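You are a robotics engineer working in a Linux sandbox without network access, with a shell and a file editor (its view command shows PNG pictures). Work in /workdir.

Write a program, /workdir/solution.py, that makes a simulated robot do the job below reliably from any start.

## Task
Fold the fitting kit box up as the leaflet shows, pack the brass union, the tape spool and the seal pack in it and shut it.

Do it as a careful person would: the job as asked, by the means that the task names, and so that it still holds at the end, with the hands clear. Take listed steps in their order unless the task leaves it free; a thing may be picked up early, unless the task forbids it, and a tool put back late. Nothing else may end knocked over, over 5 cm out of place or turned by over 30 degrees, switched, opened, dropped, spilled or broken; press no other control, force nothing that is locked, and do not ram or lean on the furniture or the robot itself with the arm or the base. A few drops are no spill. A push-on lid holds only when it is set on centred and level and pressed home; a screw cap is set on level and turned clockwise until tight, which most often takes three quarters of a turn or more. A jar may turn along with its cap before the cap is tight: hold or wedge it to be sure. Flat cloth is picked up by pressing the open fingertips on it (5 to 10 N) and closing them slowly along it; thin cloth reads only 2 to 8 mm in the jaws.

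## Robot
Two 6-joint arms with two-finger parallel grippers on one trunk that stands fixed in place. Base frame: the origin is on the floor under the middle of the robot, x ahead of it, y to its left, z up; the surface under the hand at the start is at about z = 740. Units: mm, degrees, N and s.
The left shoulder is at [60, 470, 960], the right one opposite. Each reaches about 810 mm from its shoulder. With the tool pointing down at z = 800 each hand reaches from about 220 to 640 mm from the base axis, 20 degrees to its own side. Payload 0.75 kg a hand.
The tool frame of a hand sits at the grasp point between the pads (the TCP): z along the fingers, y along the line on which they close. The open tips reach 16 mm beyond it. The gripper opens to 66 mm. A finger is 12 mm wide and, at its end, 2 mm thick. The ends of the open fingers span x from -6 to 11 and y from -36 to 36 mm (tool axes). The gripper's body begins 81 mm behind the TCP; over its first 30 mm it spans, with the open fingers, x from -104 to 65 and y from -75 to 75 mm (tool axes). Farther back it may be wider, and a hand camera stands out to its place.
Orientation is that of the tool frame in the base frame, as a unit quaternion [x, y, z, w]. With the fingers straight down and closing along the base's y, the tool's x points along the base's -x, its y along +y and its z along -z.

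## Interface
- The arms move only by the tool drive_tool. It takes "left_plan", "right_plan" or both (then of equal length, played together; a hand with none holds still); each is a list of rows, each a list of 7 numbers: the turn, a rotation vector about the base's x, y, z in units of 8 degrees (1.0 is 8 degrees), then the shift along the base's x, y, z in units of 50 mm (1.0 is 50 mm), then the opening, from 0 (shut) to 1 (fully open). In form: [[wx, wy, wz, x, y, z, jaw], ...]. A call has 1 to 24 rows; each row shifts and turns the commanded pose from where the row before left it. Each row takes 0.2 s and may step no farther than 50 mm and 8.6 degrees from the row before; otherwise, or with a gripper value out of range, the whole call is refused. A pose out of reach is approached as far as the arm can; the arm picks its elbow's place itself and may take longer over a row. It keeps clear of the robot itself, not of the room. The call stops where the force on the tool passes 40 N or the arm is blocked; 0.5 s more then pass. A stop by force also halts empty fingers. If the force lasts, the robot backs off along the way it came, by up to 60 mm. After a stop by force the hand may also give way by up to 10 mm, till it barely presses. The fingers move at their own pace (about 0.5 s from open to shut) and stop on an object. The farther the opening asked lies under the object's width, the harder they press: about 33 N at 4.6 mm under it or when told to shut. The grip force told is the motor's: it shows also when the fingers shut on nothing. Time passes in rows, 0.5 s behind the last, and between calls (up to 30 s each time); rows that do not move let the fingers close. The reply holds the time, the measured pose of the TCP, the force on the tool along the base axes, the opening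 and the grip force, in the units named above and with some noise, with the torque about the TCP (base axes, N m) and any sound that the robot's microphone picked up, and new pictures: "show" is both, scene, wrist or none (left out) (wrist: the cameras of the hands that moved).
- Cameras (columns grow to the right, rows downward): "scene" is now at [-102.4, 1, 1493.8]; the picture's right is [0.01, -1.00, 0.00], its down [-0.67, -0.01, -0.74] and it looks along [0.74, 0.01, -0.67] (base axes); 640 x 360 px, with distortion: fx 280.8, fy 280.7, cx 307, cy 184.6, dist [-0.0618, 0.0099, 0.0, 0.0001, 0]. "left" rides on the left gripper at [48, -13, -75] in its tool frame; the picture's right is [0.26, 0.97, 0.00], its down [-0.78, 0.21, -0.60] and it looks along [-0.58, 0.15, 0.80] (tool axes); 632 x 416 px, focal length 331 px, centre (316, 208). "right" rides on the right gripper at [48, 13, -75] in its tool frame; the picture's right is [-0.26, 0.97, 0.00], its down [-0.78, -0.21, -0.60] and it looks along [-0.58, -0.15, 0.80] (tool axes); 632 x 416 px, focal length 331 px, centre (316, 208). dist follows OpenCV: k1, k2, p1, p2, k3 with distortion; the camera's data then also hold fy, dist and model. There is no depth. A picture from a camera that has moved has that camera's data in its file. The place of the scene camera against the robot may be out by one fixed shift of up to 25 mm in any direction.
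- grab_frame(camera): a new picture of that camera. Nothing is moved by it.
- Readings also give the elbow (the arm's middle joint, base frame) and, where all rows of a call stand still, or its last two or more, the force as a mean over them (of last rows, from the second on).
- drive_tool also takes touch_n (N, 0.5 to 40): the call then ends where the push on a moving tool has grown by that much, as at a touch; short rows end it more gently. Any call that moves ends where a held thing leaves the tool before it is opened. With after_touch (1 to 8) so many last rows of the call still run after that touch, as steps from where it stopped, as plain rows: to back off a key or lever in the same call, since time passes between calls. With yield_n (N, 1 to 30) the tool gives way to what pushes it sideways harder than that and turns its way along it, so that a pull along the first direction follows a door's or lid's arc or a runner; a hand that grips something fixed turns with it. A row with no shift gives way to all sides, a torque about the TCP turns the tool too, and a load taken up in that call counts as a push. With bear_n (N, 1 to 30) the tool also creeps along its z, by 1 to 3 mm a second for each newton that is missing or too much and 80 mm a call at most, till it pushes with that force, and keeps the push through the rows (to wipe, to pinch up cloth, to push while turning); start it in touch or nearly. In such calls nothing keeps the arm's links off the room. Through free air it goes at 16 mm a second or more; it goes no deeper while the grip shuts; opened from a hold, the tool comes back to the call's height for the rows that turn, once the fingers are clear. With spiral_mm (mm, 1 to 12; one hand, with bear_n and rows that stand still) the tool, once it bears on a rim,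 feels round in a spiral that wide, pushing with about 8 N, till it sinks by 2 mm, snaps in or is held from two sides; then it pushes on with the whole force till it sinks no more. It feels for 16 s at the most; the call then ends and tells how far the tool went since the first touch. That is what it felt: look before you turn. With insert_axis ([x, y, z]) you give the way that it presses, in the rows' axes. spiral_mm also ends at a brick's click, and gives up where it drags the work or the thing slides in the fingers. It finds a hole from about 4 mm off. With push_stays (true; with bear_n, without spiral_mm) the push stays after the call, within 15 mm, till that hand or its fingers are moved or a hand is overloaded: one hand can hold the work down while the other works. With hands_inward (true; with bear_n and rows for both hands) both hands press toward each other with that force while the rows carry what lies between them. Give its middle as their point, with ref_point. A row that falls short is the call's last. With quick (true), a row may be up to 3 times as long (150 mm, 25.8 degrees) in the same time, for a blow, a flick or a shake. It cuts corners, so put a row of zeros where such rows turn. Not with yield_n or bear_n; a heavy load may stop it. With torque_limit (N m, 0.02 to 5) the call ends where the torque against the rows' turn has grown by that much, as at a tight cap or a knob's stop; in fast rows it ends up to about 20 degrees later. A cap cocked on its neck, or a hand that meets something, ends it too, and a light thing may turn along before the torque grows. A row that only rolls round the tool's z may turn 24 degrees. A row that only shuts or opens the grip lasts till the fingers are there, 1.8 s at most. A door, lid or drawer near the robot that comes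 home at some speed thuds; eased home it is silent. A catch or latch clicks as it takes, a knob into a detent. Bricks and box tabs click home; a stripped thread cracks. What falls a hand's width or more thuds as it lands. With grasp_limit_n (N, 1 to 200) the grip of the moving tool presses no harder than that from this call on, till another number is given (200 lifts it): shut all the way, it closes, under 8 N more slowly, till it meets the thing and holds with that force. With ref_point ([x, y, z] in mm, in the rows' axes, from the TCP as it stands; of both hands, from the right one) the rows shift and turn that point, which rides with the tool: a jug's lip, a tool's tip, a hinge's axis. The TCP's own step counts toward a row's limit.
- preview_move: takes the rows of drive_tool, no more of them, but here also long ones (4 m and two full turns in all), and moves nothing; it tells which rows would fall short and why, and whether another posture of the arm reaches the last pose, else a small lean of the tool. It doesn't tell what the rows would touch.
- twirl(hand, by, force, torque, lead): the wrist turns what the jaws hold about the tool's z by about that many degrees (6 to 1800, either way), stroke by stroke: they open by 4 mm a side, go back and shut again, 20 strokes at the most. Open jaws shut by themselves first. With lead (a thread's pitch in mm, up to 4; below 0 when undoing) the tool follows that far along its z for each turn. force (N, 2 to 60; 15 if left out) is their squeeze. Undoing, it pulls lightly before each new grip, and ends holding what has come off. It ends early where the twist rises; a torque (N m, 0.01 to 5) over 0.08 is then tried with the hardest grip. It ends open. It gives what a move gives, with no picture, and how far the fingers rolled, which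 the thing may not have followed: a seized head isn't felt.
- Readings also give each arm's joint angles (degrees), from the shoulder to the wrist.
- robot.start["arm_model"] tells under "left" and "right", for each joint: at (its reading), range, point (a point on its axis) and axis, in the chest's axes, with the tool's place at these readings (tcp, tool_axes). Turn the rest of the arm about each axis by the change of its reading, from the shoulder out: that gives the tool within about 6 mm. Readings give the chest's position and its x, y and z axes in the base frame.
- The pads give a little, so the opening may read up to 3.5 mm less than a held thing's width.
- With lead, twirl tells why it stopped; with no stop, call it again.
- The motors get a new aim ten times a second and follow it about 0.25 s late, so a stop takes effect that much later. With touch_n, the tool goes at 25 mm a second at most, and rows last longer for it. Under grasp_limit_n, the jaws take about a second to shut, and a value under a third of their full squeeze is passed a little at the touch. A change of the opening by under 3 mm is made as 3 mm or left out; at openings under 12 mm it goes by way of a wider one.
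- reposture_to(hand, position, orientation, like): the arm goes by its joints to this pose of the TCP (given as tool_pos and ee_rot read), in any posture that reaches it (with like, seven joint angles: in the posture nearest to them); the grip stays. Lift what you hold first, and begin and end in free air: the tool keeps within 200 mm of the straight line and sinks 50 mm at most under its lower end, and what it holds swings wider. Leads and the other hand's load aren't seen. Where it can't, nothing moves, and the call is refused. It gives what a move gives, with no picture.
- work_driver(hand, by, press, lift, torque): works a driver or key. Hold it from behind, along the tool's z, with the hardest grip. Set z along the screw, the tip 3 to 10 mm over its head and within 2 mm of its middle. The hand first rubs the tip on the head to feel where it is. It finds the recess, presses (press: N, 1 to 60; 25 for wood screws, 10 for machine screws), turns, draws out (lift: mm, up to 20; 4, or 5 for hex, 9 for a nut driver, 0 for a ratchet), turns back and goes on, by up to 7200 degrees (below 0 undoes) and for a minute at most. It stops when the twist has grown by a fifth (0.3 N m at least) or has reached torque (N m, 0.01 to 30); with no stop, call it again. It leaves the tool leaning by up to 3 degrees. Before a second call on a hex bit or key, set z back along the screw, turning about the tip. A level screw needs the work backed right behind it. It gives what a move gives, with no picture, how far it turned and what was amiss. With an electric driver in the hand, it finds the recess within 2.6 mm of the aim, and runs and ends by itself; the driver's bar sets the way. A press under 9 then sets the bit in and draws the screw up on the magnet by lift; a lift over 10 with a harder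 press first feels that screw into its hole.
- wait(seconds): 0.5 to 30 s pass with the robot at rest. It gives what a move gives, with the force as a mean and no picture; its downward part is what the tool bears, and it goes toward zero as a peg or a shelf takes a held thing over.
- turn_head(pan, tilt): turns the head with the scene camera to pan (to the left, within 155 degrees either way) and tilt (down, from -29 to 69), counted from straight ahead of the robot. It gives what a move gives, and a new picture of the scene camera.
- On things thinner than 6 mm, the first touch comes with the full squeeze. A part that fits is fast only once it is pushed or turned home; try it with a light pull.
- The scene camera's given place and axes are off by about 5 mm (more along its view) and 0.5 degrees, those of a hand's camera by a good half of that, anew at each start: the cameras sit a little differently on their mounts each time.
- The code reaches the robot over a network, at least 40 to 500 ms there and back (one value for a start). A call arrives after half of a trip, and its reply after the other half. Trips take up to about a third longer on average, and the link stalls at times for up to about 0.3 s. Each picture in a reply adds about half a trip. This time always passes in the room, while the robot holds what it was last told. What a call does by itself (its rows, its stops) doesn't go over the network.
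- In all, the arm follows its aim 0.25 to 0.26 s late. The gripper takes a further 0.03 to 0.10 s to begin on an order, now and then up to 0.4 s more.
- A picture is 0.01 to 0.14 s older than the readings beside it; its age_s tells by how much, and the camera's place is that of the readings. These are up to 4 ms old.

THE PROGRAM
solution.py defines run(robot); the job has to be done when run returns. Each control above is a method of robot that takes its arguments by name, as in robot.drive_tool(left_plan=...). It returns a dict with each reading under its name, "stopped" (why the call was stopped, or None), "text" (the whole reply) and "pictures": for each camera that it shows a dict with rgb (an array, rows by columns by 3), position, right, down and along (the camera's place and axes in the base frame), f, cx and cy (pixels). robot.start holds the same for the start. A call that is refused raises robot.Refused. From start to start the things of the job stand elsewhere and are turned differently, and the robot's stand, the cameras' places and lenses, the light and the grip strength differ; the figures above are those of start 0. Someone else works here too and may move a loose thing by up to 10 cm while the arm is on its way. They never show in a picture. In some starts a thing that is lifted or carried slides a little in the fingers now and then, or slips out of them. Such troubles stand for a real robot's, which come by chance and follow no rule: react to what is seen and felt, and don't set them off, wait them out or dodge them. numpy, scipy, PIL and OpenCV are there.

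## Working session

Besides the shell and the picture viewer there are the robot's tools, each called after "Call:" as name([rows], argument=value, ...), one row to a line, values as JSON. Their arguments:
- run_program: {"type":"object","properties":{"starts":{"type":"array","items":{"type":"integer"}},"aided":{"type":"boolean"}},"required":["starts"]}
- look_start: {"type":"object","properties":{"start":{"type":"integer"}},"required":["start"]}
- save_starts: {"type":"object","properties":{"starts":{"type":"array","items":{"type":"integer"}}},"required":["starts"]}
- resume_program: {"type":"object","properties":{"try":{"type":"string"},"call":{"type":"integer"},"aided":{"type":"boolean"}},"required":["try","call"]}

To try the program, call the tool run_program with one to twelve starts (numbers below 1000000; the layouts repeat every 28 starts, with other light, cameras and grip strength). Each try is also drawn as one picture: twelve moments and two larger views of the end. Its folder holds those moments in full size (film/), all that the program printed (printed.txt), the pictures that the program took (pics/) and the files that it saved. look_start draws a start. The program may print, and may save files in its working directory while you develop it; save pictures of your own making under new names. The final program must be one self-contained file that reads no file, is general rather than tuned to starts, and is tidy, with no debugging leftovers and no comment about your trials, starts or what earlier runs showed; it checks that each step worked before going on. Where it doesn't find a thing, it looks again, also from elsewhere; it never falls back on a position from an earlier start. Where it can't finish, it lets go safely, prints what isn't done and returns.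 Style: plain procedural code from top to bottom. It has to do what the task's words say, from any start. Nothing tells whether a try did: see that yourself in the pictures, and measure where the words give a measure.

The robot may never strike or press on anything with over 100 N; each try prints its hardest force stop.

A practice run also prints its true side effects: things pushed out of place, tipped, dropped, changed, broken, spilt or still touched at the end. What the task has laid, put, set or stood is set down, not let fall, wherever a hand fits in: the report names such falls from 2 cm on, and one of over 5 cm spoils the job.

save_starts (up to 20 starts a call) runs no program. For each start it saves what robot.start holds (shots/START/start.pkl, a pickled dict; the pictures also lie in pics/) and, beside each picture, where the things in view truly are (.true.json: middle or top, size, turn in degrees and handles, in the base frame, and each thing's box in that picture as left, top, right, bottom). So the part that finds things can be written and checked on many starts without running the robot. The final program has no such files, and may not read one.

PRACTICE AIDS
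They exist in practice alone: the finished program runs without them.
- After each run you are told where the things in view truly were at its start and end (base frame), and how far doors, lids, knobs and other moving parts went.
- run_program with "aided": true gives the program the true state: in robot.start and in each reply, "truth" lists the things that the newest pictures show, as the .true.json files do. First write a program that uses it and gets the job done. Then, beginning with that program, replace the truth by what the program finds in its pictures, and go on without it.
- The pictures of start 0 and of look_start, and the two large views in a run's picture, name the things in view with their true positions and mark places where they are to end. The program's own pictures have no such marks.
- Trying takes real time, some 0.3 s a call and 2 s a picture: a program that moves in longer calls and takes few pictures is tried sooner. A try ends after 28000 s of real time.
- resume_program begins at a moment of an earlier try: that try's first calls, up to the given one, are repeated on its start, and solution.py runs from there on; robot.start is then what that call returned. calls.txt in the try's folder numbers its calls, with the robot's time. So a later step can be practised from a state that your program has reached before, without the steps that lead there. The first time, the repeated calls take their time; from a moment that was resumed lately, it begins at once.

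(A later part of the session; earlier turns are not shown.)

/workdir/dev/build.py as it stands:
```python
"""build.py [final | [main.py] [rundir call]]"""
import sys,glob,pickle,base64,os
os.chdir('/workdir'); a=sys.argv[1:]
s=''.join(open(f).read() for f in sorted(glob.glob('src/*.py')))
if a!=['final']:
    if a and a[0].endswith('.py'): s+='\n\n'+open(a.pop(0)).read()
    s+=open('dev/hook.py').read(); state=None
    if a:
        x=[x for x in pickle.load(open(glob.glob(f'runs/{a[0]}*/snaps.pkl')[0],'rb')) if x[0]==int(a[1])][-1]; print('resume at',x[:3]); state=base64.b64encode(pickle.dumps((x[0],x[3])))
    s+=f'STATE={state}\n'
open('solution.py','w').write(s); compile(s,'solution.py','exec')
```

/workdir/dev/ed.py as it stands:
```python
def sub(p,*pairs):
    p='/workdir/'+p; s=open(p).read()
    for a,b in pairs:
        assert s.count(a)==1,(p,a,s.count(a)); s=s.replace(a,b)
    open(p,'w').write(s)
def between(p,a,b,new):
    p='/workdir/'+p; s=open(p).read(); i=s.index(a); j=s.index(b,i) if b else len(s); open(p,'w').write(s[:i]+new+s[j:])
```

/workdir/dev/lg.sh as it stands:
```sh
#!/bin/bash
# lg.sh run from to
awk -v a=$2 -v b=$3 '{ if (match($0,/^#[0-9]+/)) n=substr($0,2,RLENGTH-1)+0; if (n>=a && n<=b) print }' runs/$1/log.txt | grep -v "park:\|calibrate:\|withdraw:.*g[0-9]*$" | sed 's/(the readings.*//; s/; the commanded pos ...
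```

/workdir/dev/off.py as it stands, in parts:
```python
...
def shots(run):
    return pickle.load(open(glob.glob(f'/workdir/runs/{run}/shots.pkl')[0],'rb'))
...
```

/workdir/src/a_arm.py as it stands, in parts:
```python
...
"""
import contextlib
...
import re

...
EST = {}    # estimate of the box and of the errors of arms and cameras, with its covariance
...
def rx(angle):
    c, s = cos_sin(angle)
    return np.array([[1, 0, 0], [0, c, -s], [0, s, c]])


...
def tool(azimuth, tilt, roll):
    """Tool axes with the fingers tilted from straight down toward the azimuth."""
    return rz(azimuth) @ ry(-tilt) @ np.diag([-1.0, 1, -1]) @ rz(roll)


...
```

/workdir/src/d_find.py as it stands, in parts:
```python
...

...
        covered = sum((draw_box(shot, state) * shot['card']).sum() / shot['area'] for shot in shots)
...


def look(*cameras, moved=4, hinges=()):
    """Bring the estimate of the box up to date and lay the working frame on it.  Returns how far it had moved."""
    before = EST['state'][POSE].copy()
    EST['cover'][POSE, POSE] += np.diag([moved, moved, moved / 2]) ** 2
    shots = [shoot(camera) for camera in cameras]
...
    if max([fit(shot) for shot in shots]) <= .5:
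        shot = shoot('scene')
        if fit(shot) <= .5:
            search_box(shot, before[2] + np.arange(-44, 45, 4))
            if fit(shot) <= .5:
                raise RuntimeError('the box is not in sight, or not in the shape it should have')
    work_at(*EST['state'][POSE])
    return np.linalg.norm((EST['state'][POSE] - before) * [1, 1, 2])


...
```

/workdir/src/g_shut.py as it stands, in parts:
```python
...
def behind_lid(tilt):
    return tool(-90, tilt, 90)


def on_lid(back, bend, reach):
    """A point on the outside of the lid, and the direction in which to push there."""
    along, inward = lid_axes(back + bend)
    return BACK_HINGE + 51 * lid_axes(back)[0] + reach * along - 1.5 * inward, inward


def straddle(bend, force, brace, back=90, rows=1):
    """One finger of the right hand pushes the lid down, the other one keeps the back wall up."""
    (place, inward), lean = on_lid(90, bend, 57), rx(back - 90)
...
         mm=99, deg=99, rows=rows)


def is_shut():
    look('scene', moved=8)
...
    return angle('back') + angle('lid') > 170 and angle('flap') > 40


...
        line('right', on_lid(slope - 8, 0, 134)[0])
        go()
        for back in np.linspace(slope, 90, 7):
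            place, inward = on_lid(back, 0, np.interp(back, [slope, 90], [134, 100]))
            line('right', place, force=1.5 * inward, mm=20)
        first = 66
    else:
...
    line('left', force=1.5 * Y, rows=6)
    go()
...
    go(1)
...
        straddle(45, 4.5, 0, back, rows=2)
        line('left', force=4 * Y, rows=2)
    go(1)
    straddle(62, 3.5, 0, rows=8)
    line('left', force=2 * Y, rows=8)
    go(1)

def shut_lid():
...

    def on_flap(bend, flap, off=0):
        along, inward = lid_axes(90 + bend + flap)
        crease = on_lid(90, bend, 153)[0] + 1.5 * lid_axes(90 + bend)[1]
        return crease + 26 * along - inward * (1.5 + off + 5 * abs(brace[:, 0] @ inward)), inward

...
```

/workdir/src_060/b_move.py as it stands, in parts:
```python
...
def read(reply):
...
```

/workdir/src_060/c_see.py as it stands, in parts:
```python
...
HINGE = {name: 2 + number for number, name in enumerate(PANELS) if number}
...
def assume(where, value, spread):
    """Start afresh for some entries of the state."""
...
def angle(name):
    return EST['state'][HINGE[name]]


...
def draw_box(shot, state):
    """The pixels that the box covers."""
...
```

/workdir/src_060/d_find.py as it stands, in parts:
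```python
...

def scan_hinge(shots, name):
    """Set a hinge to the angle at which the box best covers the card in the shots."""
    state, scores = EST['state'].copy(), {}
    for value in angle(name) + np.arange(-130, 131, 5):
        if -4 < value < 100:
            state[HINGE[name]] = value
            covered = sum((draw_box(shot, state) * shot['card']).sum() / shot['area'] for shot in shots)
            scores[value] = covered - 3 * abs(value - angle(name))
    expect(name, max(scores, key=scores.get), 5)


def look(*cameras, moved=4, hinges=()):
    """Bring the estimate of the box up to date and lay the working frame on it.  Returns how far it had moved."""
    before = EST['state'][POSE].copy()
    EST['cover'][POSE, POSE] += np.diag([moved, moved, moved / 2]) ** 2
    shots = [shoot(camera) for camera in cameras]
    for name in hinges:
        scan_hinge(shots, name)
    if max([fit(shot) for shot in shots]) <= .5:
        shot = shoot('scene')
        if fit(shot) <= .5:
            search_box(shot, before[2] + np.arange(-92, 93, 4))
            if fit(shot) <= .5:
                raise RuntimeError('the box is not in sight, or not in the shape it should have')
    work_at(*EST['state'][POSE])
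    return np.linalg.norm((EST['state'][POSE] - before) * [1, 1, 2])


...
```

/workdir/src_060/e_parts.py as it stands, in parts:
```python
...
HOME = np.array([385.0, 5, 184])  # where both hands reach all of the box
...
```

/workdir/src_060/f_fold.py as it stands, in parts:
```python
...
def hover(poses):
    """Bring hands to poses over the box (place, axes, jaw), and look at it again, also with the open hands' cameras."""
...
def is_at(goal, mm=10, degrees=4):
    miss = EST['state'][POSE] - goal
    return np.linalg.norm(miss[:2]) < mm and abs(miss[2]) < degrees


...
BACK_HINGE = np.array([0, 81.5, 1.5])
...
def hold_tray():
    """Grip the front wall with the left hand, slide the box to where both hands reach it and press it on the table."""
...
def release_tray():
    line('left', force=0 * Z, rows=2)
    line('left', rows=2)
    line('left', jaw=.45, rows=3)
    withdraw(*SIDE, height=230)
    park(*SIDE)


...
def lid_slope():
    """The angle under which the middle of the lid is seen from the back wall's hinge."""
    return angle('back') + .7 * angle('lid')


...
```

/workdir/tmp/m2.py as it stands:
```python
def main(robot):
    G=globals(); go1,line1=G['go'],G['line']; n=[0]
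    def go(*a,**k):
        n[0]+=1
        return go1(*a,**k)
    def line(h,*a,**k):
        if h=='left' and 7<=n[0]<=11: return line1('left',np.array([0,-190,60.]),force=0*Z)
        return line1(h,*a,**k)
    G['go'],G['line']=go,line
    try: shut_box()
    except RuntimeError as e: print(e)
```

```bash
cd /workdir; dev/lg.sh 063_start3 310 400 190 | sed 's/ e+-[0-9/]*//; s/ e--[0-9/]*//; s/ e-+[0-9/]*//; s/ brass.*\] / /; s/ go:[0-9]*//'
```

```text
#310 742s l[-1 -86 41] e[-1 -1 -1] g66 r[0 245 88] e[0 0 -0] g0
#311 745s l[-1 -85 41] e[-1 0 -1] g66 r[2 82 152] e[2 -1 -0] g0 lid=7 back=86
#312 748s r[1 82 101] e[1 -1 -1] g66 back=89 e++=90
#314 754s l[-1 -82 42] e[-1 3 -0] g66 r[1 45 88] e[1 2 -6] g66 front=90 back=90 lid=48
#315 757s l[0 -82 42] e[0 3 -0] g66 r[0 35 77] e[0 3 -4] g66 top=89 lid=64
#316 759s l[0 -83 126] e[0 0 -3] g66 r[0 34 78] e[0 2 -3] g66 front=89
#317 763s l[1 -190 58] e[1 0 -2] g66 r[6 22 79] e[6 -8 3] g66 box[3 -9 1] seal [356 -24 754 0]
#318 765s l[1 -190 58] e[1 0 -2] g66 r[7 17 67] e[7 -9 2] g66 box[3 -11 1] lid=75
#319 766s r[10 19 58] e[10 -6 -4] g66 box[3 -11 1] lid=84 flap=50
#320 768s l[1 -190 57] e[1 0 -3] g66 r[10 20 57] e[10 -6 -5] g66 box[3 -11 1] back=90 lid=86 flap=43
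#321 769s r[10 18 56] e[10 -6 2] g66 box[3 -11 1] back=90 flap=32
#322 waited box[2 -11 1] flap=28
#323 776s l[0 -190 119] e[0 0 -1] g66 r[1 44 118] e[1 -1 -2] g66 box[1 -11 2] tape [415 46 752 0] seal [359 -23 754 0] lid=57 back=69=88 flap=46
#324 778s l[14 -277 159] e[0 0 -1] g66 r[19 283 160] e[-1 0 0] g66 box[1 -11 1] lid=52 back=51
#325 fit scene 0.79 at 387 14 182 err [ 0.6 -1.2 -0. ] back88/51 lid88/52 flap90/46 w+97/93 s-85/88
#326 fit scene 0.71 at 387 14 182 err [ 0.3 -1.1 -0.2] back83/51 lid8/52 flap91/46 w+97/93 s-85/88
-> False
== shut_lid() call 326
#327 782s l[0 -121 108] e[0 -1 -2] g66 r[1 351 218] e[1 1 -2] g0
#329 fit scene 0.75 at 386 14 182 err [ 0.3 -1. -0.1] back81/51 lid11/52 flap91/46 w+97/93 s-85/88
#329 fit left 0.64 at 385 14 182 err [-1.4 -1. -0.1] back81/51 lid11/52 flap91/46 w+97/93 s-85/88
#330 785s l[0 -86 41] e[0 -1 -1] g66 r[1 230 112] e[1 0 -0] g0
#331 789s l[-1 -84 41] e[-1 1 -1] g66 r[3 82 152] e[3 -1 -0] g0 box[-2 0 0] lid=54 back=53
#332 791s r[-13 89 124] e[-13 6 22] g63 Fr27 box[-3 -2 1] front=90 lid=65 back=54=92
#334 798s l[-6 -88 40] e[-6 -3 -2] g66 r[-16 49 117] e[-16 7 23] g66 Fr22 box[-5 -4 2] tape [418 51 752 0] seal [359 -2 754 0] lid=58 back=68=122
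#335 800s l[-11 -93 38] e[-11 -8 -4] g66 r[-26 40 116] e[-26 8 35] g66 Fr35 box[-13 -10 2] lid=57 back=71=132 w+=92
#336 802s l[-1 -83 127] e[-1 0 -1] g66 r[-25 33 114] e[-25 1 34] g66 box[-13 -15 2] back=73=139 front=89
#337 806s l[6 -59 86] e[6 8 1] g66 r[-4 18 92] e[-4 -11 17] g66 box[1 -44 2] lid=56 back=75=142 s-=90
#338 808s l[8 -64 56] e[8 10 1] g66 r[-4 14 89] e[-4 -11 24] g66 Fr22 box[1 -49 2] seal [350 50 754 0]
#339 809s r[-5 15 87] e[-5 -10 25] g66 Fr27 box[0 -49 2] back=77=143
#340 811s l[-1 -170 130] e[-1 0 -0] g66 r[-7 19 81] e[-7 -6 19] g66 Fr22 box[0 -49 2]=139 s-=92
#341 813s r[-7 18 80] e[-7 -7 26] g66 Fr31 box[0 -50 2] back=78=137
#342 waited box[0 -50 2] back=81 lid=58=120
#343 820s l[0 -171 130] e[0 -1 -0] g66 r[-1 47 118] e[-1 3 -2] g66 box[0 -50 2] lid=53 back=52=92
#344 822s l[6 -267 160] e[0 0 -0] g66 r[25 295 160] e[1 1 0] g66 box[0 -50 2]
#345 fit scene 0.64 at 385 25 184 err [ 2.1 -38.7 -0.3] back96/52 lid90/53 flap90/46 w+97/92 s-85/92
#346 fit scene 0.70 at 385 25 184 err [ 1.8 -39. -0.3] back98/52 lid8/53 flap50/46 w+97/92 s-85/92
-> False
== shut_lid() call 346
#347 825s l[0 -120 109] e[0 0 -1] g66 r[0 351 219] e[0 1 -1] g0 box[-1 -39 0]
#349 fit scene 0.70 at 385 25 184 err [ 1.6 -39.1 -0.3] back98/52 lid7/53 flap50/46 w+97/92 s-85/92
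#349 fit left 0.21 at 385 25 184 err [ 1.6 -39.1 -0.3] back98/52 lid7/53 flap50/46 w+97/92 s-85/92
#350 829s l[-9 -84 55] e[-9 1 13] g66 r[2 230 112] e[2 0 -0] g0 Fl22 box[-9 -25 1] top=91 inner=88 front=91 e++=92 back=51
#351 832s l[-9 -82 55] e[-9 3 13] g66 r[3 82 153] e[3 -1 0] g0 box[-9 -24 1]
#352 835s r[4 82 101] e[4 -2 -0] g66 box[-9 -23 1]
#354 841s l[-9 -79 54] e[-9 6 12] g66 r[-4 48 96] e[-4 6 2] g66 box[-14 -27 4] lid=59 back=65 e++=98 w+=91
#355 844s l[-9 -80 53] e[-9 5 11] g66 r[-15 40 96] e[-15 8 15] g66 Fr24 box[-19 -34 9] back=67 e++=104
#356 846s l[-1 -83 128] e[-1 0 -1] g66 r[-1 28 86] e[-1 -3 5] g66 box[-8 -55 7] back=65 e++=98 front=90
#357 849s l[6 -59 86] e[6 8 1] g66 r[6 20 82] e[6 -9 6] g66 box[-5 -65 6] seal [354 73 754 0]
#358 851s l[9 -66 56] e[9 8 0] g66 r[4 18 72] e[4 -8 7] g66 box[-6 -74 5] e++=97
#359 853s r[2 21 66] e[2 -4 4] g66 box[-6 -74 5]
#360 855s l[0 -169 130] e[0 1 -0] g66 r[1 28 55] e[1 3 -7] g66 box[-6 -75 5]
#361 857s r[1 31 42] e[1 7 -12] g66 box[-5 -84 5] back=57 e++=92 lid=53
#362 waited box[-5 -84 5]
#363 863s l[1 -169 130] e[1 1 0] g66 r[0 45 117] e[0 1 -3] g66 box[-5 -84 5] back=52
#364 866s l[-2 -254 161] e[1 2 1] g66 r[34 304 161] e[-2 1 1] g66 box[-5 -84 5]
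#365 fit scene 0.30 at 385 25 184 err [ 0.4 -84.1 -5.2] back90/52 lid90/53 flap90/46 w+97/91 s-85/92
#366 fit scene 0.30 at 385 25 184 err [ 0.4 -84.1 -5.2] back90/52 lid90/53 flap90/46 w+97/91 s-85/92
#366 fit scene 0.79 at 385 109 100 err [ 0.7 0.5 -88.7] back88/52 lid86/53 flap90/46 w+97/91 e++86/92 s-85/92
#367 fit scene 0.80 at 385 110 100 err [ 0.5 0.7 -89. ] back88/52 lid86/53 flap91/46 w+97/91 e++85/92 s-85/92
-> True
END 367 calls {'top': 91, 's+': 90, 'e+-': 89, 'e++': 92, 's-': 92, 'e--': 90, 'e-+': 92, 'inner': 88, 'front': 90, 'back': 52, 'lid': 53, 'w+': 91, 'flap': 46, 'w-': 92} joint errors [-0.7 
```

```bash
cd /workdir; cat > tmp/e.py <<'E'
exec(open('dev/ed.py').read())
between('src/d_find.py','def scan_hinge(','def look(','''def scan_hinges(shots, names):
    """Set hinges to the angles at which the box best covers the card in the shots."""
    index, state, scores = [HINGE[name] for name in names], EST['state'].copy(), {}
    choices = [[value for value in angle(name) + np.arange(-130, 131, 5) if -4 < value < 100] for name in names]
    for values in itertools.product(*choices):
        state[index] = values
        covered = sum((draw_box(shot, state) * shot['card']).sum() / shot['area'] for shot in shots)
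        scores[values] = covered - 3 * abs(state - EST['state']).sum()
    assume(index, max(scores, key=scores.get), 5)


''')
sub('src/d_find.py',('''    for name in hinges:
        scan_hinge(shots, name)
''','''    for first in range(len(hinges)):
        scan_hinges(shots, hinges[first:first + 2])
'''),("np.arange(-92, 93, 4)","np.arange(-44, 45, 4)"))
sub('src/a_arm.py',("import contextlib\n","import contextlib\nimport itertools\n"))
between('src/g_shut.py','def straddle(','    def on_flap','''def straddle(bend, force, brace, back=90, rows=1):
    """One finger of the right hand pushes the lid down, the other one keeps the back wall up."""
    (place, inward), lean = on_lid(90, bend, 57), rx(back - 90)
    tilt = np.degrees(np.arccos((83 - place[1]) / 66)) + 90 - back
    place = BACK_HINGE + lean @ (place - BACK_HINGE) - 66 * np.radians(max(tilt - 80, 0)) * Y
    line('right', place, behind_lid(min(tilt, 80)), jaw=1, force=lean @ (force * inward - brace * Y),
         mm=99, deg=99, rows=rows)


def is_shut():
    look('scene', moved=8)
    look('scene', moved=2, hinges=['back', 'lid', 'flap'])
    return angle('back') + angle('lid') > 170 and angle('flap') > 40


def lower_lid():
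    """Stand up the back wall and bend the lid till the wings are in the box, while the left hand braces the front."""
    slope, first = lid_slope(), 50
    line('right', tip=(3.5, -33 * np.sign(behind_lid(0)[1, 1]), 16))
    if angle('lid') < 15:
        line('right', on_lid(slope - 14, 0, 134)[0] + 60 * Y, behind_lid(78))
        line('right', on_lid(slope - 8, 0, 134)[0])
        go()
        for back in np.linspace(slope, 90, 7):
            place, inward = on_lid(back, 0, np.interp(back, [slope, 90], [134, 100]))
            line('right', place, force=1.5 * inward, mm=20)
        first = 66
    else:
        line('right', np.array([0, 175, 102]), behind_lid(80), jaw=1)
    line('left', force=1.5 * Y, rows=6)
    go()
    straddle(45, 1.5, 0, first, rows=8)
    go(1)
    for back in range(first + 2, 91, 2):
        straddle(45, 4.5, 0, back, rows=2)
        line('left', force=4 * Y, rows=2)
    go(1)
    straddle(62, 3.5, 0, rows=8)
    line('left', force=2 * Y, rows=8)
    go(1)


def shut_lid():
    brace, flap = tool(90, 50, 180), 48
    if angle('lid') > 30 and is_shut():
        return True
    if angle('lid') < 15 and not is_at(HOME, 25, 8):
        hold_tray()
        release_tray()
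    hover({'left': ((0, -120, 110), brace, 1), 'right': ((0, 350, 220), behind_lid(60), 0)})
    line('left', np.array([0, -100, 44]))
    line('left', np.array([0, -85, 42]), force=.5 * Y, mm=5)
    go()
    lower_lid()

''')
E
python3 tmp/e.py; python3 dev/dry.py "exec(open('tmp/d1.py').read()); whole_job(HOME); expect('lid',52); expect('back',51); globals()['is_shut']=lambda:False; step(shut_lid)" | grep -A3 shut_lid; sed -i 's/7<=n\[0\]<=11/7<=n[0]<=12/' tmp/m2.py; python3 dev/build.py tmp/m2.py 060_start3 306
```

```text
shut_lid ()
   -> True 42s
shut_lid ()
   lower_lid:1496 low 7
   lower_lid:1500 low 8
   -> False 42s
resume at (306, 'shut_lid', ())
```

Call:
resume_program(try="060_start3", call=306, aided=true)

```text
start 3: the program ran to its end; ended at 829 s after 43 calls; force stops 0; side effects: none; picture: runs/064_start3/film.png
truly, at the start (base frame, mm): fitting kit box middle [397.0, 87.0, 741.0], turned 158.0 degrees; brass union middle [585.0, 289.0, 752.0], turned -131.0 degrees; fitting kit box inside top [396.0, 85.0, 743.0], turned 158.0 degrees; tape spool middle [526.0, 367.0, 749.0], turned 108.0 degrees; seal pack middle [453.0, -349.0, 751.0], turned -64.0 degrees; fitting kit box inner wall middle [460.0, 239.0, 741.0], turned to -0.0 degrees (shut 90.0, open 0.0); fitting kit box wall top middle [449.0, 213.0, 741.0], turned to -0.0 degrees (shut 90.0, open 0.0); fitting kit box front wall middle [438.0, 186.0, 741.0], turned to -0.0 degrees (shut 90.0, open 0.0); fitting kit box right front ear middle [339.0, 227.0, 741.0], turned to -0.0 degrees (shut 90.0, open 0.0); fitting kit box right lid wing middle [227.0, -73.0, 741.0], turned to 0.0 degrees (shut 90.0, open 0.0); fitting kit box lid middle [317.0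, -107.0, 741.0], turned to -0.0 degrees (shut 90.0, open 0.0); fitting kit box left front ear middle [537.0, 145.0, 741.0], turned to -0.0 degrees (shut 90.0, open 0.0); fitting kit box right side middle [298.0, 127.0, 741.0], turned to -0.0 degrees (shut 90.0, open 0.0); fitting kit box back wall middle [356.0, -13.0, 741.0], turned to -0.0 degrees (shut 90.0, open 0.0); fitting kit box right back ear middle [257.0, 29.0, 741.0], turned to 0.0 degrees (shut 90.0, open 0.0); fitting kit box lid flap middle [280.0, -197.0, 741.0], turned to 0.0 degrees (shut 90.0, open 0.0)
truly, at the end (base frame, mm): fitting kit box middle [383.0, 20.0, 741.0], turned -178.0 degrees; brass union middle [352.0, 50.0, 755.0], turned 162.0 degrees; fitting kit box inside top [383.0, 19.0, 743.0], turned -178.0 degrees; tape spool middle [413.0, 50.0, 752.0], turned 34.0 degrees; seal pack middle [355.0, -18.0, 754.0], turned 91.0 degrees; fitting kit box wall top middle [381.0, 99.0, 793.0], turned to 88.4 degrees (shut 90.0, open 0.0); fitting kit box front wall middle [381.0, 102.0, 767.0], turned to 89.4 degrees (shut 90.0, open 0.0); fitting kit box inner wall middle [381.0, 95.0, 768.0], turned to 90.8 degrees (shut 90.0, open 0.0); fitting kit box back wall middle [386.0, -62.0, 767.0], turned to 87.7 degrees (shut 90.0, open 0.0); fitting kit box lid middle [383.0, 13.0, 790.0], turned to 94.4 degrees (shut 90.0, open 0.0); fitting kit box right side middle [302.0, 18.0, 767.0], turned to 90.0 degrees (shut 90.0, open 0.0); fitting kit box right lid wing middle [307.0, 14.0, 770.0], turned to 92.4 degrees (shut 90.0, open 0.0); fitting kit box left side middle [465.0, 23.0, 767.0], turned to 89.7 degrees (shut 90.0, open 0.0)
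truly, parts that move: fitting kit box inner wall turns from 90 (shut) to 0 (open) degrees: -0 at the start, -0 to 90.8 on the way, 90.8 at the end; fitting kit box wall top turns from 90 (shut) to 0 (open) degrees: -0 at the start, -0 to 88.9 on the way, 88.4 at the end; fitting kit box front wall turns from 90 (shut) to 0 (open) degrees: -0 at the start, -0 to 90.5 on the way, 89.4 at the end; fitting kit box right front ear turns from 90 (shut) to 0 (open) degrees: -0 at the start, -0 to -0 on the way, -0 at the end; fitting kit box right lid wing turns from 90 (shut) to 0 (open) degrees: 0 at the start, 0 to 93.1 on the way, 92.4 at the end; fitting kit box lid turns from 90 (shut) to 0 (open) degrees: -0 at the start, -0.6 to 94.4 on the way, 94.4 at the end; fitting kit box left front ear turns from 90 (shut) to 0 (open) degrees: -0 at the start, -0 to -0 on the way, -0 at the end; fitting kit box right side turns from 90 (shut) to 0 (open) degrees: -0 at the start, -0 to 90.1 on the way, 90 at the end
```

```bash
cd /workdir; dev/lg.sh 064_start3 324 400 190 | sed 's/ e+-[0-9/]*//; s/ e--[0-9/]*//; s/ e-+[0-9/]*//; s/ brass.*\] / /; s/ go:[0-9]*//' | head -40
```

```text
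#324 778s l[1 -190 119] e[1 0 -1] g66 r[1 45 117] e[1 0 -3] g66 box[0 -10 1] lid=57 back=69=88 flap=47
#325 780s l[13 -277 159] e[0 0 -1] g66 r[17 282 161] e[-2 -1 1] g66 box[0 -10 1] lid=52 back=51
#326 fit scene 0.79 at 386 12 182 err [ 0.6 -1.2 -0. ] back88/51 lid88/52 flap90/47 w+97/93 s-85/88
#327 fit scene 1.00 at 386 12 182 err [ 0.5 -1.6 0.4] flap51/47 w+97/93 s-85/88
-> False
== shut_lid() call 327
#328 fit scene 0.99 at 386 12 182 err [ 0.4 -1.6 0.5] flap50/47 w+97/93 s-85/88
#329 fit scene 1.00 at 386 12 182 err [ 0.4 -1.5 0.3] w+96/93 s-85/88
#330 786s l[0 -121 107] e[0 -1 -3] g66 r[1 351 218] e[1 1 -2] g0
#332 fit scene 1.00 at 386 12 182 err [ 0.7 -1.4 0.3] w+96/93 s-85/88
#332 fit left 0.64 at 385 12 182 err [-0.4 -1.2 0.1] w+96/93 s-85/88
#333 790s l[0 -86 42] e[0 -1 -0] g66
#334 792s l[0 -85 41] e[0 0 -1] g66 r[1 176 102] e[1 1 -0] g66
#335 794s r[2 97 97] e[2 0 -0] g66 back=55
#337 804s l[0 -80 42] e[0 5 0] g66 r[1 46 86] e[1 4 -8] g66 box[1 4 1] back=90=90
#338 807s l[0 -81 42] e[0 4 0] g66 r[0 36 76] e[0 4 -4] g66 box[0 3 1] front=90 lid=65
#339 809s l[-1 -83 128] e[-1 0 -1] g66 r[0 34 77] e[0 2 -3] g66 back=90 front=89
#340 812s l[1 -65 85] e[1 2 1] g66 r[3 28 76] e[3 -1 1] g66 box[3 -6 1] flap=110 back=85 lid=72
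#341 814s l[6 -68 55] e[6 6 -0] g66 r[3 21 68] e[3 -4 3] g66 box[2 -8 0] flap=115 back=88 lid=77
#342 815s r[3 21 64] e[3 -4 2] g66 box[2 -8 0] flap=121 lid=82
#343 818s l[-1 -170 130] e[-1 0 0] g66 r[5 24 55] e[5 -1 -7] g66 box[2 -8 -0] lid=91 flap=88
#344 819s r[5 25 51] e[5 0 -3] g66 box[2 -8 -0] back=89 lid=94 s-=90 flap=86
#345 waited box[2 -8 -0]
#346 826s l[0 -171 130] e[0 -1 0] g66 r[0 46 119] e[0 1 -1] g66 box[2 -8 -0]
#347 828s l[5 -268 162] e[-1 0 2] g66 r[24 292 160] e[-1 0 0] g66 box[2 -8 -0]
#348 fit scene 0.95 at 383 19 182 err [-0.4 -1.2 -0.1] flap90/86 w+96/93 s-85/90
#349 fit scene 0.94 at 383 19 182 err [-0.5 -1. -0.2] back85/89 flap90/86 w+96/93 s-85/90
-> True
END 349 calls {'top': 89, 's+': 90, 'e+-': 89, 'e++': 90, 's-': 90, 'e--': 90, 'e-+': 90, 'inner': 90, 'front': 89, 'back': 89, 'lid': 94, 'w+': 93, 'flap': 86, 'w-': 92} joint errors [-0.7 
```

```bash
cd /workdir && ls && ls src && wc -l src/*.py && python3 dev/build.py && wc -l solution.py
```

```text
dev
pics
runs
shots
solution.py
src
src_055
src_060
start0
tmp
a_arm.py
b_move.py
c_see.py
d_find.py
e_parts.py
f_fold.py
g_shut.py
h_run.py
  131 src/a_arm.py
  229 src/b_move.py
  284 src/c_see.py
  148 src/d_find.py
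  143 src/e_parts.py
  470 src/f_fold.py
  151 src/g_shut.py
   90 src/h_run.py
 1646 total
1748 solution.py
```

Call:
run_program(starts=[17,12,20,21,22,24,26,27,1,2,13,19], aided=true)

```text
start 17: the program ran to its end; ended at 149 s after 86 calls; force stops 0; side effects: none; picture: runs/065_start17/film.png
truly, at the start (base frame, mm): fitting kit box middle [456.0, 99.0, 741.0], turned 162.0 degrees; brass union middle [516.0, 366.0, 752.0], turned 125.0 degrees; fitting kit box inside top [455.0, 97.0, 743.0], turned 162.0 degrees; tape spool middle [434.0, 344.0, 749.0], turned 10.0 degrees; seal pack middle [463.0, -337.0, 751.0], turned -33.0 degrees; fitting kit box right lid wing middle [298.0, -73.0, 741.0], turned to 0.0 degrees (shut 90.0, open 0.0); fitting kit box lid middle [391.0, -100.0, 741.0], turned to 0.0 degrees (shut 90.0, open 0.0); fitting kit box lid flap middle [361.0, -193.0, 741.0], turned to 0.0 degrees (shut 90.0, open 0.0); fitting kit box right back ear middle [321.0, 30.0, 741.0], turned to 0.0 degrees (shut 90.0, open 0.0); fitting kit box back wall middle [423.0, -3.0, 741.0], turned to -0.0 degrees (shut 90.0, open 0.0); fitting kit box left lid wing middle [482.0, -133.0, 741.0], turned to 0.0 degrees (shut 90.0, open 0.0); fitting kit box left back ear middle [524.0, -36.0, 741.0], turned to 0.0 degrees (shut 90.0, open 0.0); fitting kit box right side middle [354.0, 132.0, 741.0], turned to -0.0 degrees (shut 90.0, open 0.0); fitting kit box inner wall middle [507.0, 255.0, 741.0], turned to -0.0 degrees (shut 90.0, open 0.0); fitting kit box right front ear middle [387.0, 234.0, 741.0], turned to -0.0 degrees (shut 90.0, open 0.0); fitting kit box wall top middle [498.0, 228.0, 741.0], turned to -0.0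 degrees (shut 90.0, open 0.0)
truly, at the end (base frame, mm): fitting kit box middle [456.0, 99.0, 741.0], turned 162.0 degrees; brass union middle [516.0, 366.0, 752.0], turned 125.0 degrees; fitting kit box inside top [455.0, 97.0, 743.0], turned 162.0 degrees; tape spool middle [450.0, 446.0, 749.0], turned 9.0 degrees; seal pack middle [495.0, -335.0, 751.0], turned -33.0 degrees; fitting kit box right front ear middle [387.0, 234.0, 741.0], turned to -0.0 degrees (shut 90.0, open 0.0); fitting kit box inner wall middle [507.0, 255.0, 741.0], turned to -0.0 degrees (shut 90.0, open 0.0); fitting kit box lid flap middle [361.0, -193.0, 741.0], turned to 0.0 degrees (shut 90.0, open 0.0); fitting kit box wall top middle [498.0, 228.0, 741.0], turned to -0.0 degrees (shut 90.0, open 0.0); fitting kit box front wall middle [489.0, 201.0, 741.0], turned to -0.0 degrees (shut 90.0, open 0.0)
truly, parts that move: fitting kit box right lid wing turns from 90 (shut) to 0 (open) degrees: 0 at the start, 0 to 0 on the way, 0 at the end; fitting kit box lid turns from 90 (shut) to 0 (open) degrees: 0 at the start, 0 to 0 on the way, 0 at the end; fitting kit box lid flap turns from 90 (shut) to 0 (open) degrees: 0 at the start, 0 to 0 on the way, 0 at the end; fitting kit box right back ear turns from 90 (shut) to 0 (open) degrees: 0 at the start, 0 to 0 on the way, 0 at the end; fitting kit box back wall turns from 90 (shut) to 0 (open) degrees: -0 at the start, -0 to -0 on the way, -0 at the end; fitting kit box left lid wing turns from 90 (shut) to 0 (open) degrees: 0 at the start, 0 to 0 on the way, 0 at the end; fitting kit box left back ear turns from 90 (shut) to 0 (open) degrees: 0 at the start, 0 to 0 on the way, 0 at the end; fitting kit box right side turns from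 90 (shut) to 0 (open) degrees: -0 at the start, -0 to -0 on the way, -0 at the end
Stopped, because the right hand cannot reach its work.  Not done: folding the sides up; folding the ears in; folding and locking the front wall; folding the back wall, the wings and the flap; packing the parts; shutting the lid.

start 12: the program ran to its end; ended at 824 s after 346 calls; force stops 0; side effects: none; picture: runs/065_start12/film.png
truly, at the start (base frame, mm): fitting kit box middle [436.0, 48.0, 741.0], turned -167.0 degrees; brass union middle [517.0, 301.0, 752.0], turned 56.0 degrees; fitting kit box inside top [436.0, 47.0, 743.0], turned -167.0 degrees; tape spool middle [355.0, 296.0, 749.0], turned -123.0 degrees; seal pack middle [507.0, -359.0, 751.0], turned 49.0 degrees; fitting kit box right lid wing middle [389.0, -180.0, 741.0], turned to 0.0 degrees (shut 90.0, open 0.0); fitting kit box right back ear middle [355.0, -80.0, 741.0], turned to 0.0 degrees (shut 90.0, open 0.0); fitting kit box lid middle [482.0, -156.0, 741.0], turned to 0.0 degrees (shut 90.0, open 0.0); fitting kit box back wall middle [460.0, -56.0, 741.0], turned to -0.0 degrees (shut 90.0, open 0.0); fitting kit box lid flap middle [504.0, -251.0, 741.0], turned to 0.0 degrees (shut 90.0, open 0.0); fitting kit box right side middle [331.0, 25.0, 741.0], turned to -0.0 degrees (shut 90.0, open 0.0); fitting kit box left lid wing middle [577.0, -138.0, 741.0], turned to 0.0 degrees (shut 90.0, open 0.0); fitting kit box left back ear middle [564.0, -32.0, 741.0], turned to 0.0 degrees (shut 90.0, open 0.0); fitting kit box inner wall middle [399.0, 209.0, 741.0], turned to -0.0 degrees (shut 90.0, open 0.0); fitting kit box wall top middle [406.0, 181.0, 741.0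], turned to -0.0 degrees (shut 90.0, open 0.0); fitting kit box front wall middle [412.0, 153.0, 741.0], turned to -0.0 degrees (shut 90.0, open 0.0)
truly, at the end (base frame, mm): fitting kit box middle [385.0, 18.0, 741.0], turned -178.0 degrees; brass union middle [352.0, 49.0, 755.0], turned -12.0 degrees; fitting kit box inside top [385.0, 17.0, 743.0], turned -178.0 degrees; tape spool middle [415.0, 50.0, 752.0], turned 160.0 degrees; seal pack middle [356.0, -20.0, 754.0], turned 92.0 degrees; fitting kit box wall top middle [382.0, 97.0, 793.0], turned to 88.5 degrees (shut 90.0, open 0.0); fitting kit box front wall middle [382.0, 100.0, 767.0], turned to 89.4 degrees (shut 90.0, open 0.0); fitting kit box inner wall middle [382.0, 93.0, 768.0], turned to 90.7 degrees (shut 90.0, open 0.0); fitting kit box back wall middle [389.0, -64.0, 767.0], turned to 87.7 degrees (shut 90.0, open 0.0); fitting kit box lid middle [386.0, 11.0, 790.0], turned to 94.4 degrees (shut 90.0, open 0.0); fitting kit box right side middle [304.0, 15.0, 767.0], turned to 91.2 degrees (shut 90.0, open 0.0); fitting kit box left side middle [467.0, 22.0, 767.0], turned to 89.7 degrees (shut 90.0, open 0.0)
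truly, parts that move: fitting kit box right lid wing turns from 90 (shut) to 0 (open) degrees: 0 at the start, 0 to 163.5 on the way, 91.2 at the end; fitting kit box right back ear turns from 90 (shut) to 0 (open) degrees: 0 at the start, -57.3 to 153.6 on the way, 89.8 at the end; fitting kit box lid turns from 90 (shut) to 0 (open) degrees: 0 at the start, -2.5 to 94.4 on the way, 94.4 at the end; fitting kit box back wall turns from 90 (shut) to 0 (open) degrees: -0 at the start, -2.7 to 90.5 on the way, 87.7 at the end; fitting kit box lid flap turns from 90 (shut) to 0 (open) degrees: 0 at the start, -16.5 to 124.6 on the way, 85.4 at the end; fitting kit box right side turns from 90 (shut) to 0 (open) degrees: -0 at the start, -0 to 154.4 on the way, 91.2 at the end; fitting kit box left lid wing turns from 90 (shut) to 0 (open) degrees: 0 at the start, 0 to 150.6 on the way, 88 at the end; fitting kit box left back ear turns from 90 (shut) to 0 (open) degrees: 0 at the start, -32.7 to 152 on the way, 89.5 at the end
The box is folded, packed and shut.

start 20: the program ran to its end; ended at 827 s after 360 calls; force stops 0; side effects: none; picture: runs/065_start20/film.png
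truly, at the start (base frame, mm): fitting kit box middle [478.0, 57.0, 741.0], turned -178.0 degrees; brass union middle [471.0, 266.0, 752.0], turned -139.0 degrees; fitting kit box inside top [478.0, 56.0, 743.0], turned -178.0 degrees; tape spool middle [542.0, 311.0, 749.0], turned 1.0 degrees; seal pack middle [643.0, -386.0, 751.0], turned -108.0 degrees; fitting kit box right front ear middle [367.0, 161.0, 741.0], turned to -0.0 degrees (shut 90.0, open 0.0); fitting kit box right back ear middle [375.0, -54.0, 741.0], turned to 0.0 degrees (shut 90.0, open 0.0); fitting kit box inner wall middle [472.0, 222.0, 741.0], turned to -0.0 degrees (shut 90.0, open 0.0); fitting kit box right lid wing middle [390.0, -159.0, 741.0], turned to 0.0 degrees (shut 90.0, open 0.0); fitting kit box wall top middle [473.0, 193.0, 741.0], turned to -0.0 degrees (shut 90.0, open 0.0); fitting kit box front wall middle [474.0, 164.0, 741.0], turned to -0.0 degrees (shut 90.0, open 0.0); fitting kit box right side middle [371.0, 53.0, 741.0], turned to -0.0 degrees (shut 90.0, open 0.0); fitting kit box back wall middle [482.0, -50.0, 741.0], turned to -0.0 degrees (shut 90.0, open 0.0); fitting kit box lid middle [486.0, -152.0, 741.0], turned to 0.0 degrees (shut 90.0, open 0.0); fitting kit box left front ear middle [581.0, 169.0, 741.0], turned to -0.0 degrees (shut 90.0, open 0.0); fitting kit box lid flap middle [490.0, -249.0, 741.0], turned to 0.0 degrees (shut 90.0, open 0.0)
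truly, at the end (base frame, mm): fitting kit box middle [389.0, 11.0, 741.0], turned -178.0 degrees; brass union middle [357.0, 42.0, 755.0], turned 143.0 degrees; fitting kit box inside top [389.0, 9.0, 743.0], turned -178.0 degrees; tape spool middle [419.0, 44.0, 752.0], turned -70.0 degrees; seal pack middle [361.0, -25.0, 754.0], turned -89.0 degrees; fitting kit box wall top middle [386.0, 89.0, 793.0], turned to 87.9 degrees (shut 90.0, open 0.0); fitting kit box front wall middle [386.0, 93.0, 767.0], turned to 89.4 degrees (shut 90.0, open 0.0); fitting kit box inner wall middle [387.0, 86.0, 768.0], turned to 91.3 degrees (shut 90.0, open 0.0); fitting kit box back wall middle [392.0, -72.0, 767.0], turned to 87.7 degrees (shut 90.0, open 0.0); fitting kit box lid middle [390.0, 4.0, 789.0], turned to 94.7 degrees (shut 90.0, open 0.0); fitting kit box right side middle [308.0, 8.0, 767.0], turned to 89.7 degrees (shut 90.0, open 0.0); fitting kit box right lid wing middle [314.0, 4.0, 770.0], turned to 93.4 degrees (shut 90.0, open 0.0); fitting kit box left side middle [471.0, 14.0, 767.0], turned to 89.7 degrees (shut 90.0, open 0.0)
truly, parts that move: fitting kit box right front ear turns from 90 (shut) to 0 (open) degrees: -0 at the start, -37.4 to 153.9 on the way, 89.6 at the end; fitting kit box right back ear turns from 90 (shut) to 0 (open) degrees: 0 at the start, -37.3 to 153.9 on the way, 89.5 at the end; fitting kit box inner wall turns from 90 (shut) to 0 (open) degrees: -0 at the start, -1.3 to 109.9 on the way, 91.3 at the end; fitting kit box right lid wing turns from 90 (shut) to 0 (open) degrees: 0 at the start, 0 to 157.7 on the way, 93.4 at the end; fitting kit box wall top turns from 90 (shut) to 0 (open) degrees: -0 at the start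, -0 to 90.5 on the way, 87.9 at the end; fitting kit box front wall turns from 90 (shut) to 0 (open) degrees: -0 at the start, -0.1 to 90.5 on the way, 89.4 at the end; fitting kit box right side turns from 90 (shut) to 0 (open) degrees: -0 at the start, -0 to 149.1 on the way, 89.7 at the end; fitting kit box back wall turns from 90 (shut) to 0 (open) degrees: -0 at the start, -2.6 to 90.5 on the way, 87.7 at the end
The box is folded, packed and shut.

start 21: the program ran to its end; ended at 893 s after 358 calls; force stops 0; side effects: none; picture: runs/065_start21/film.png
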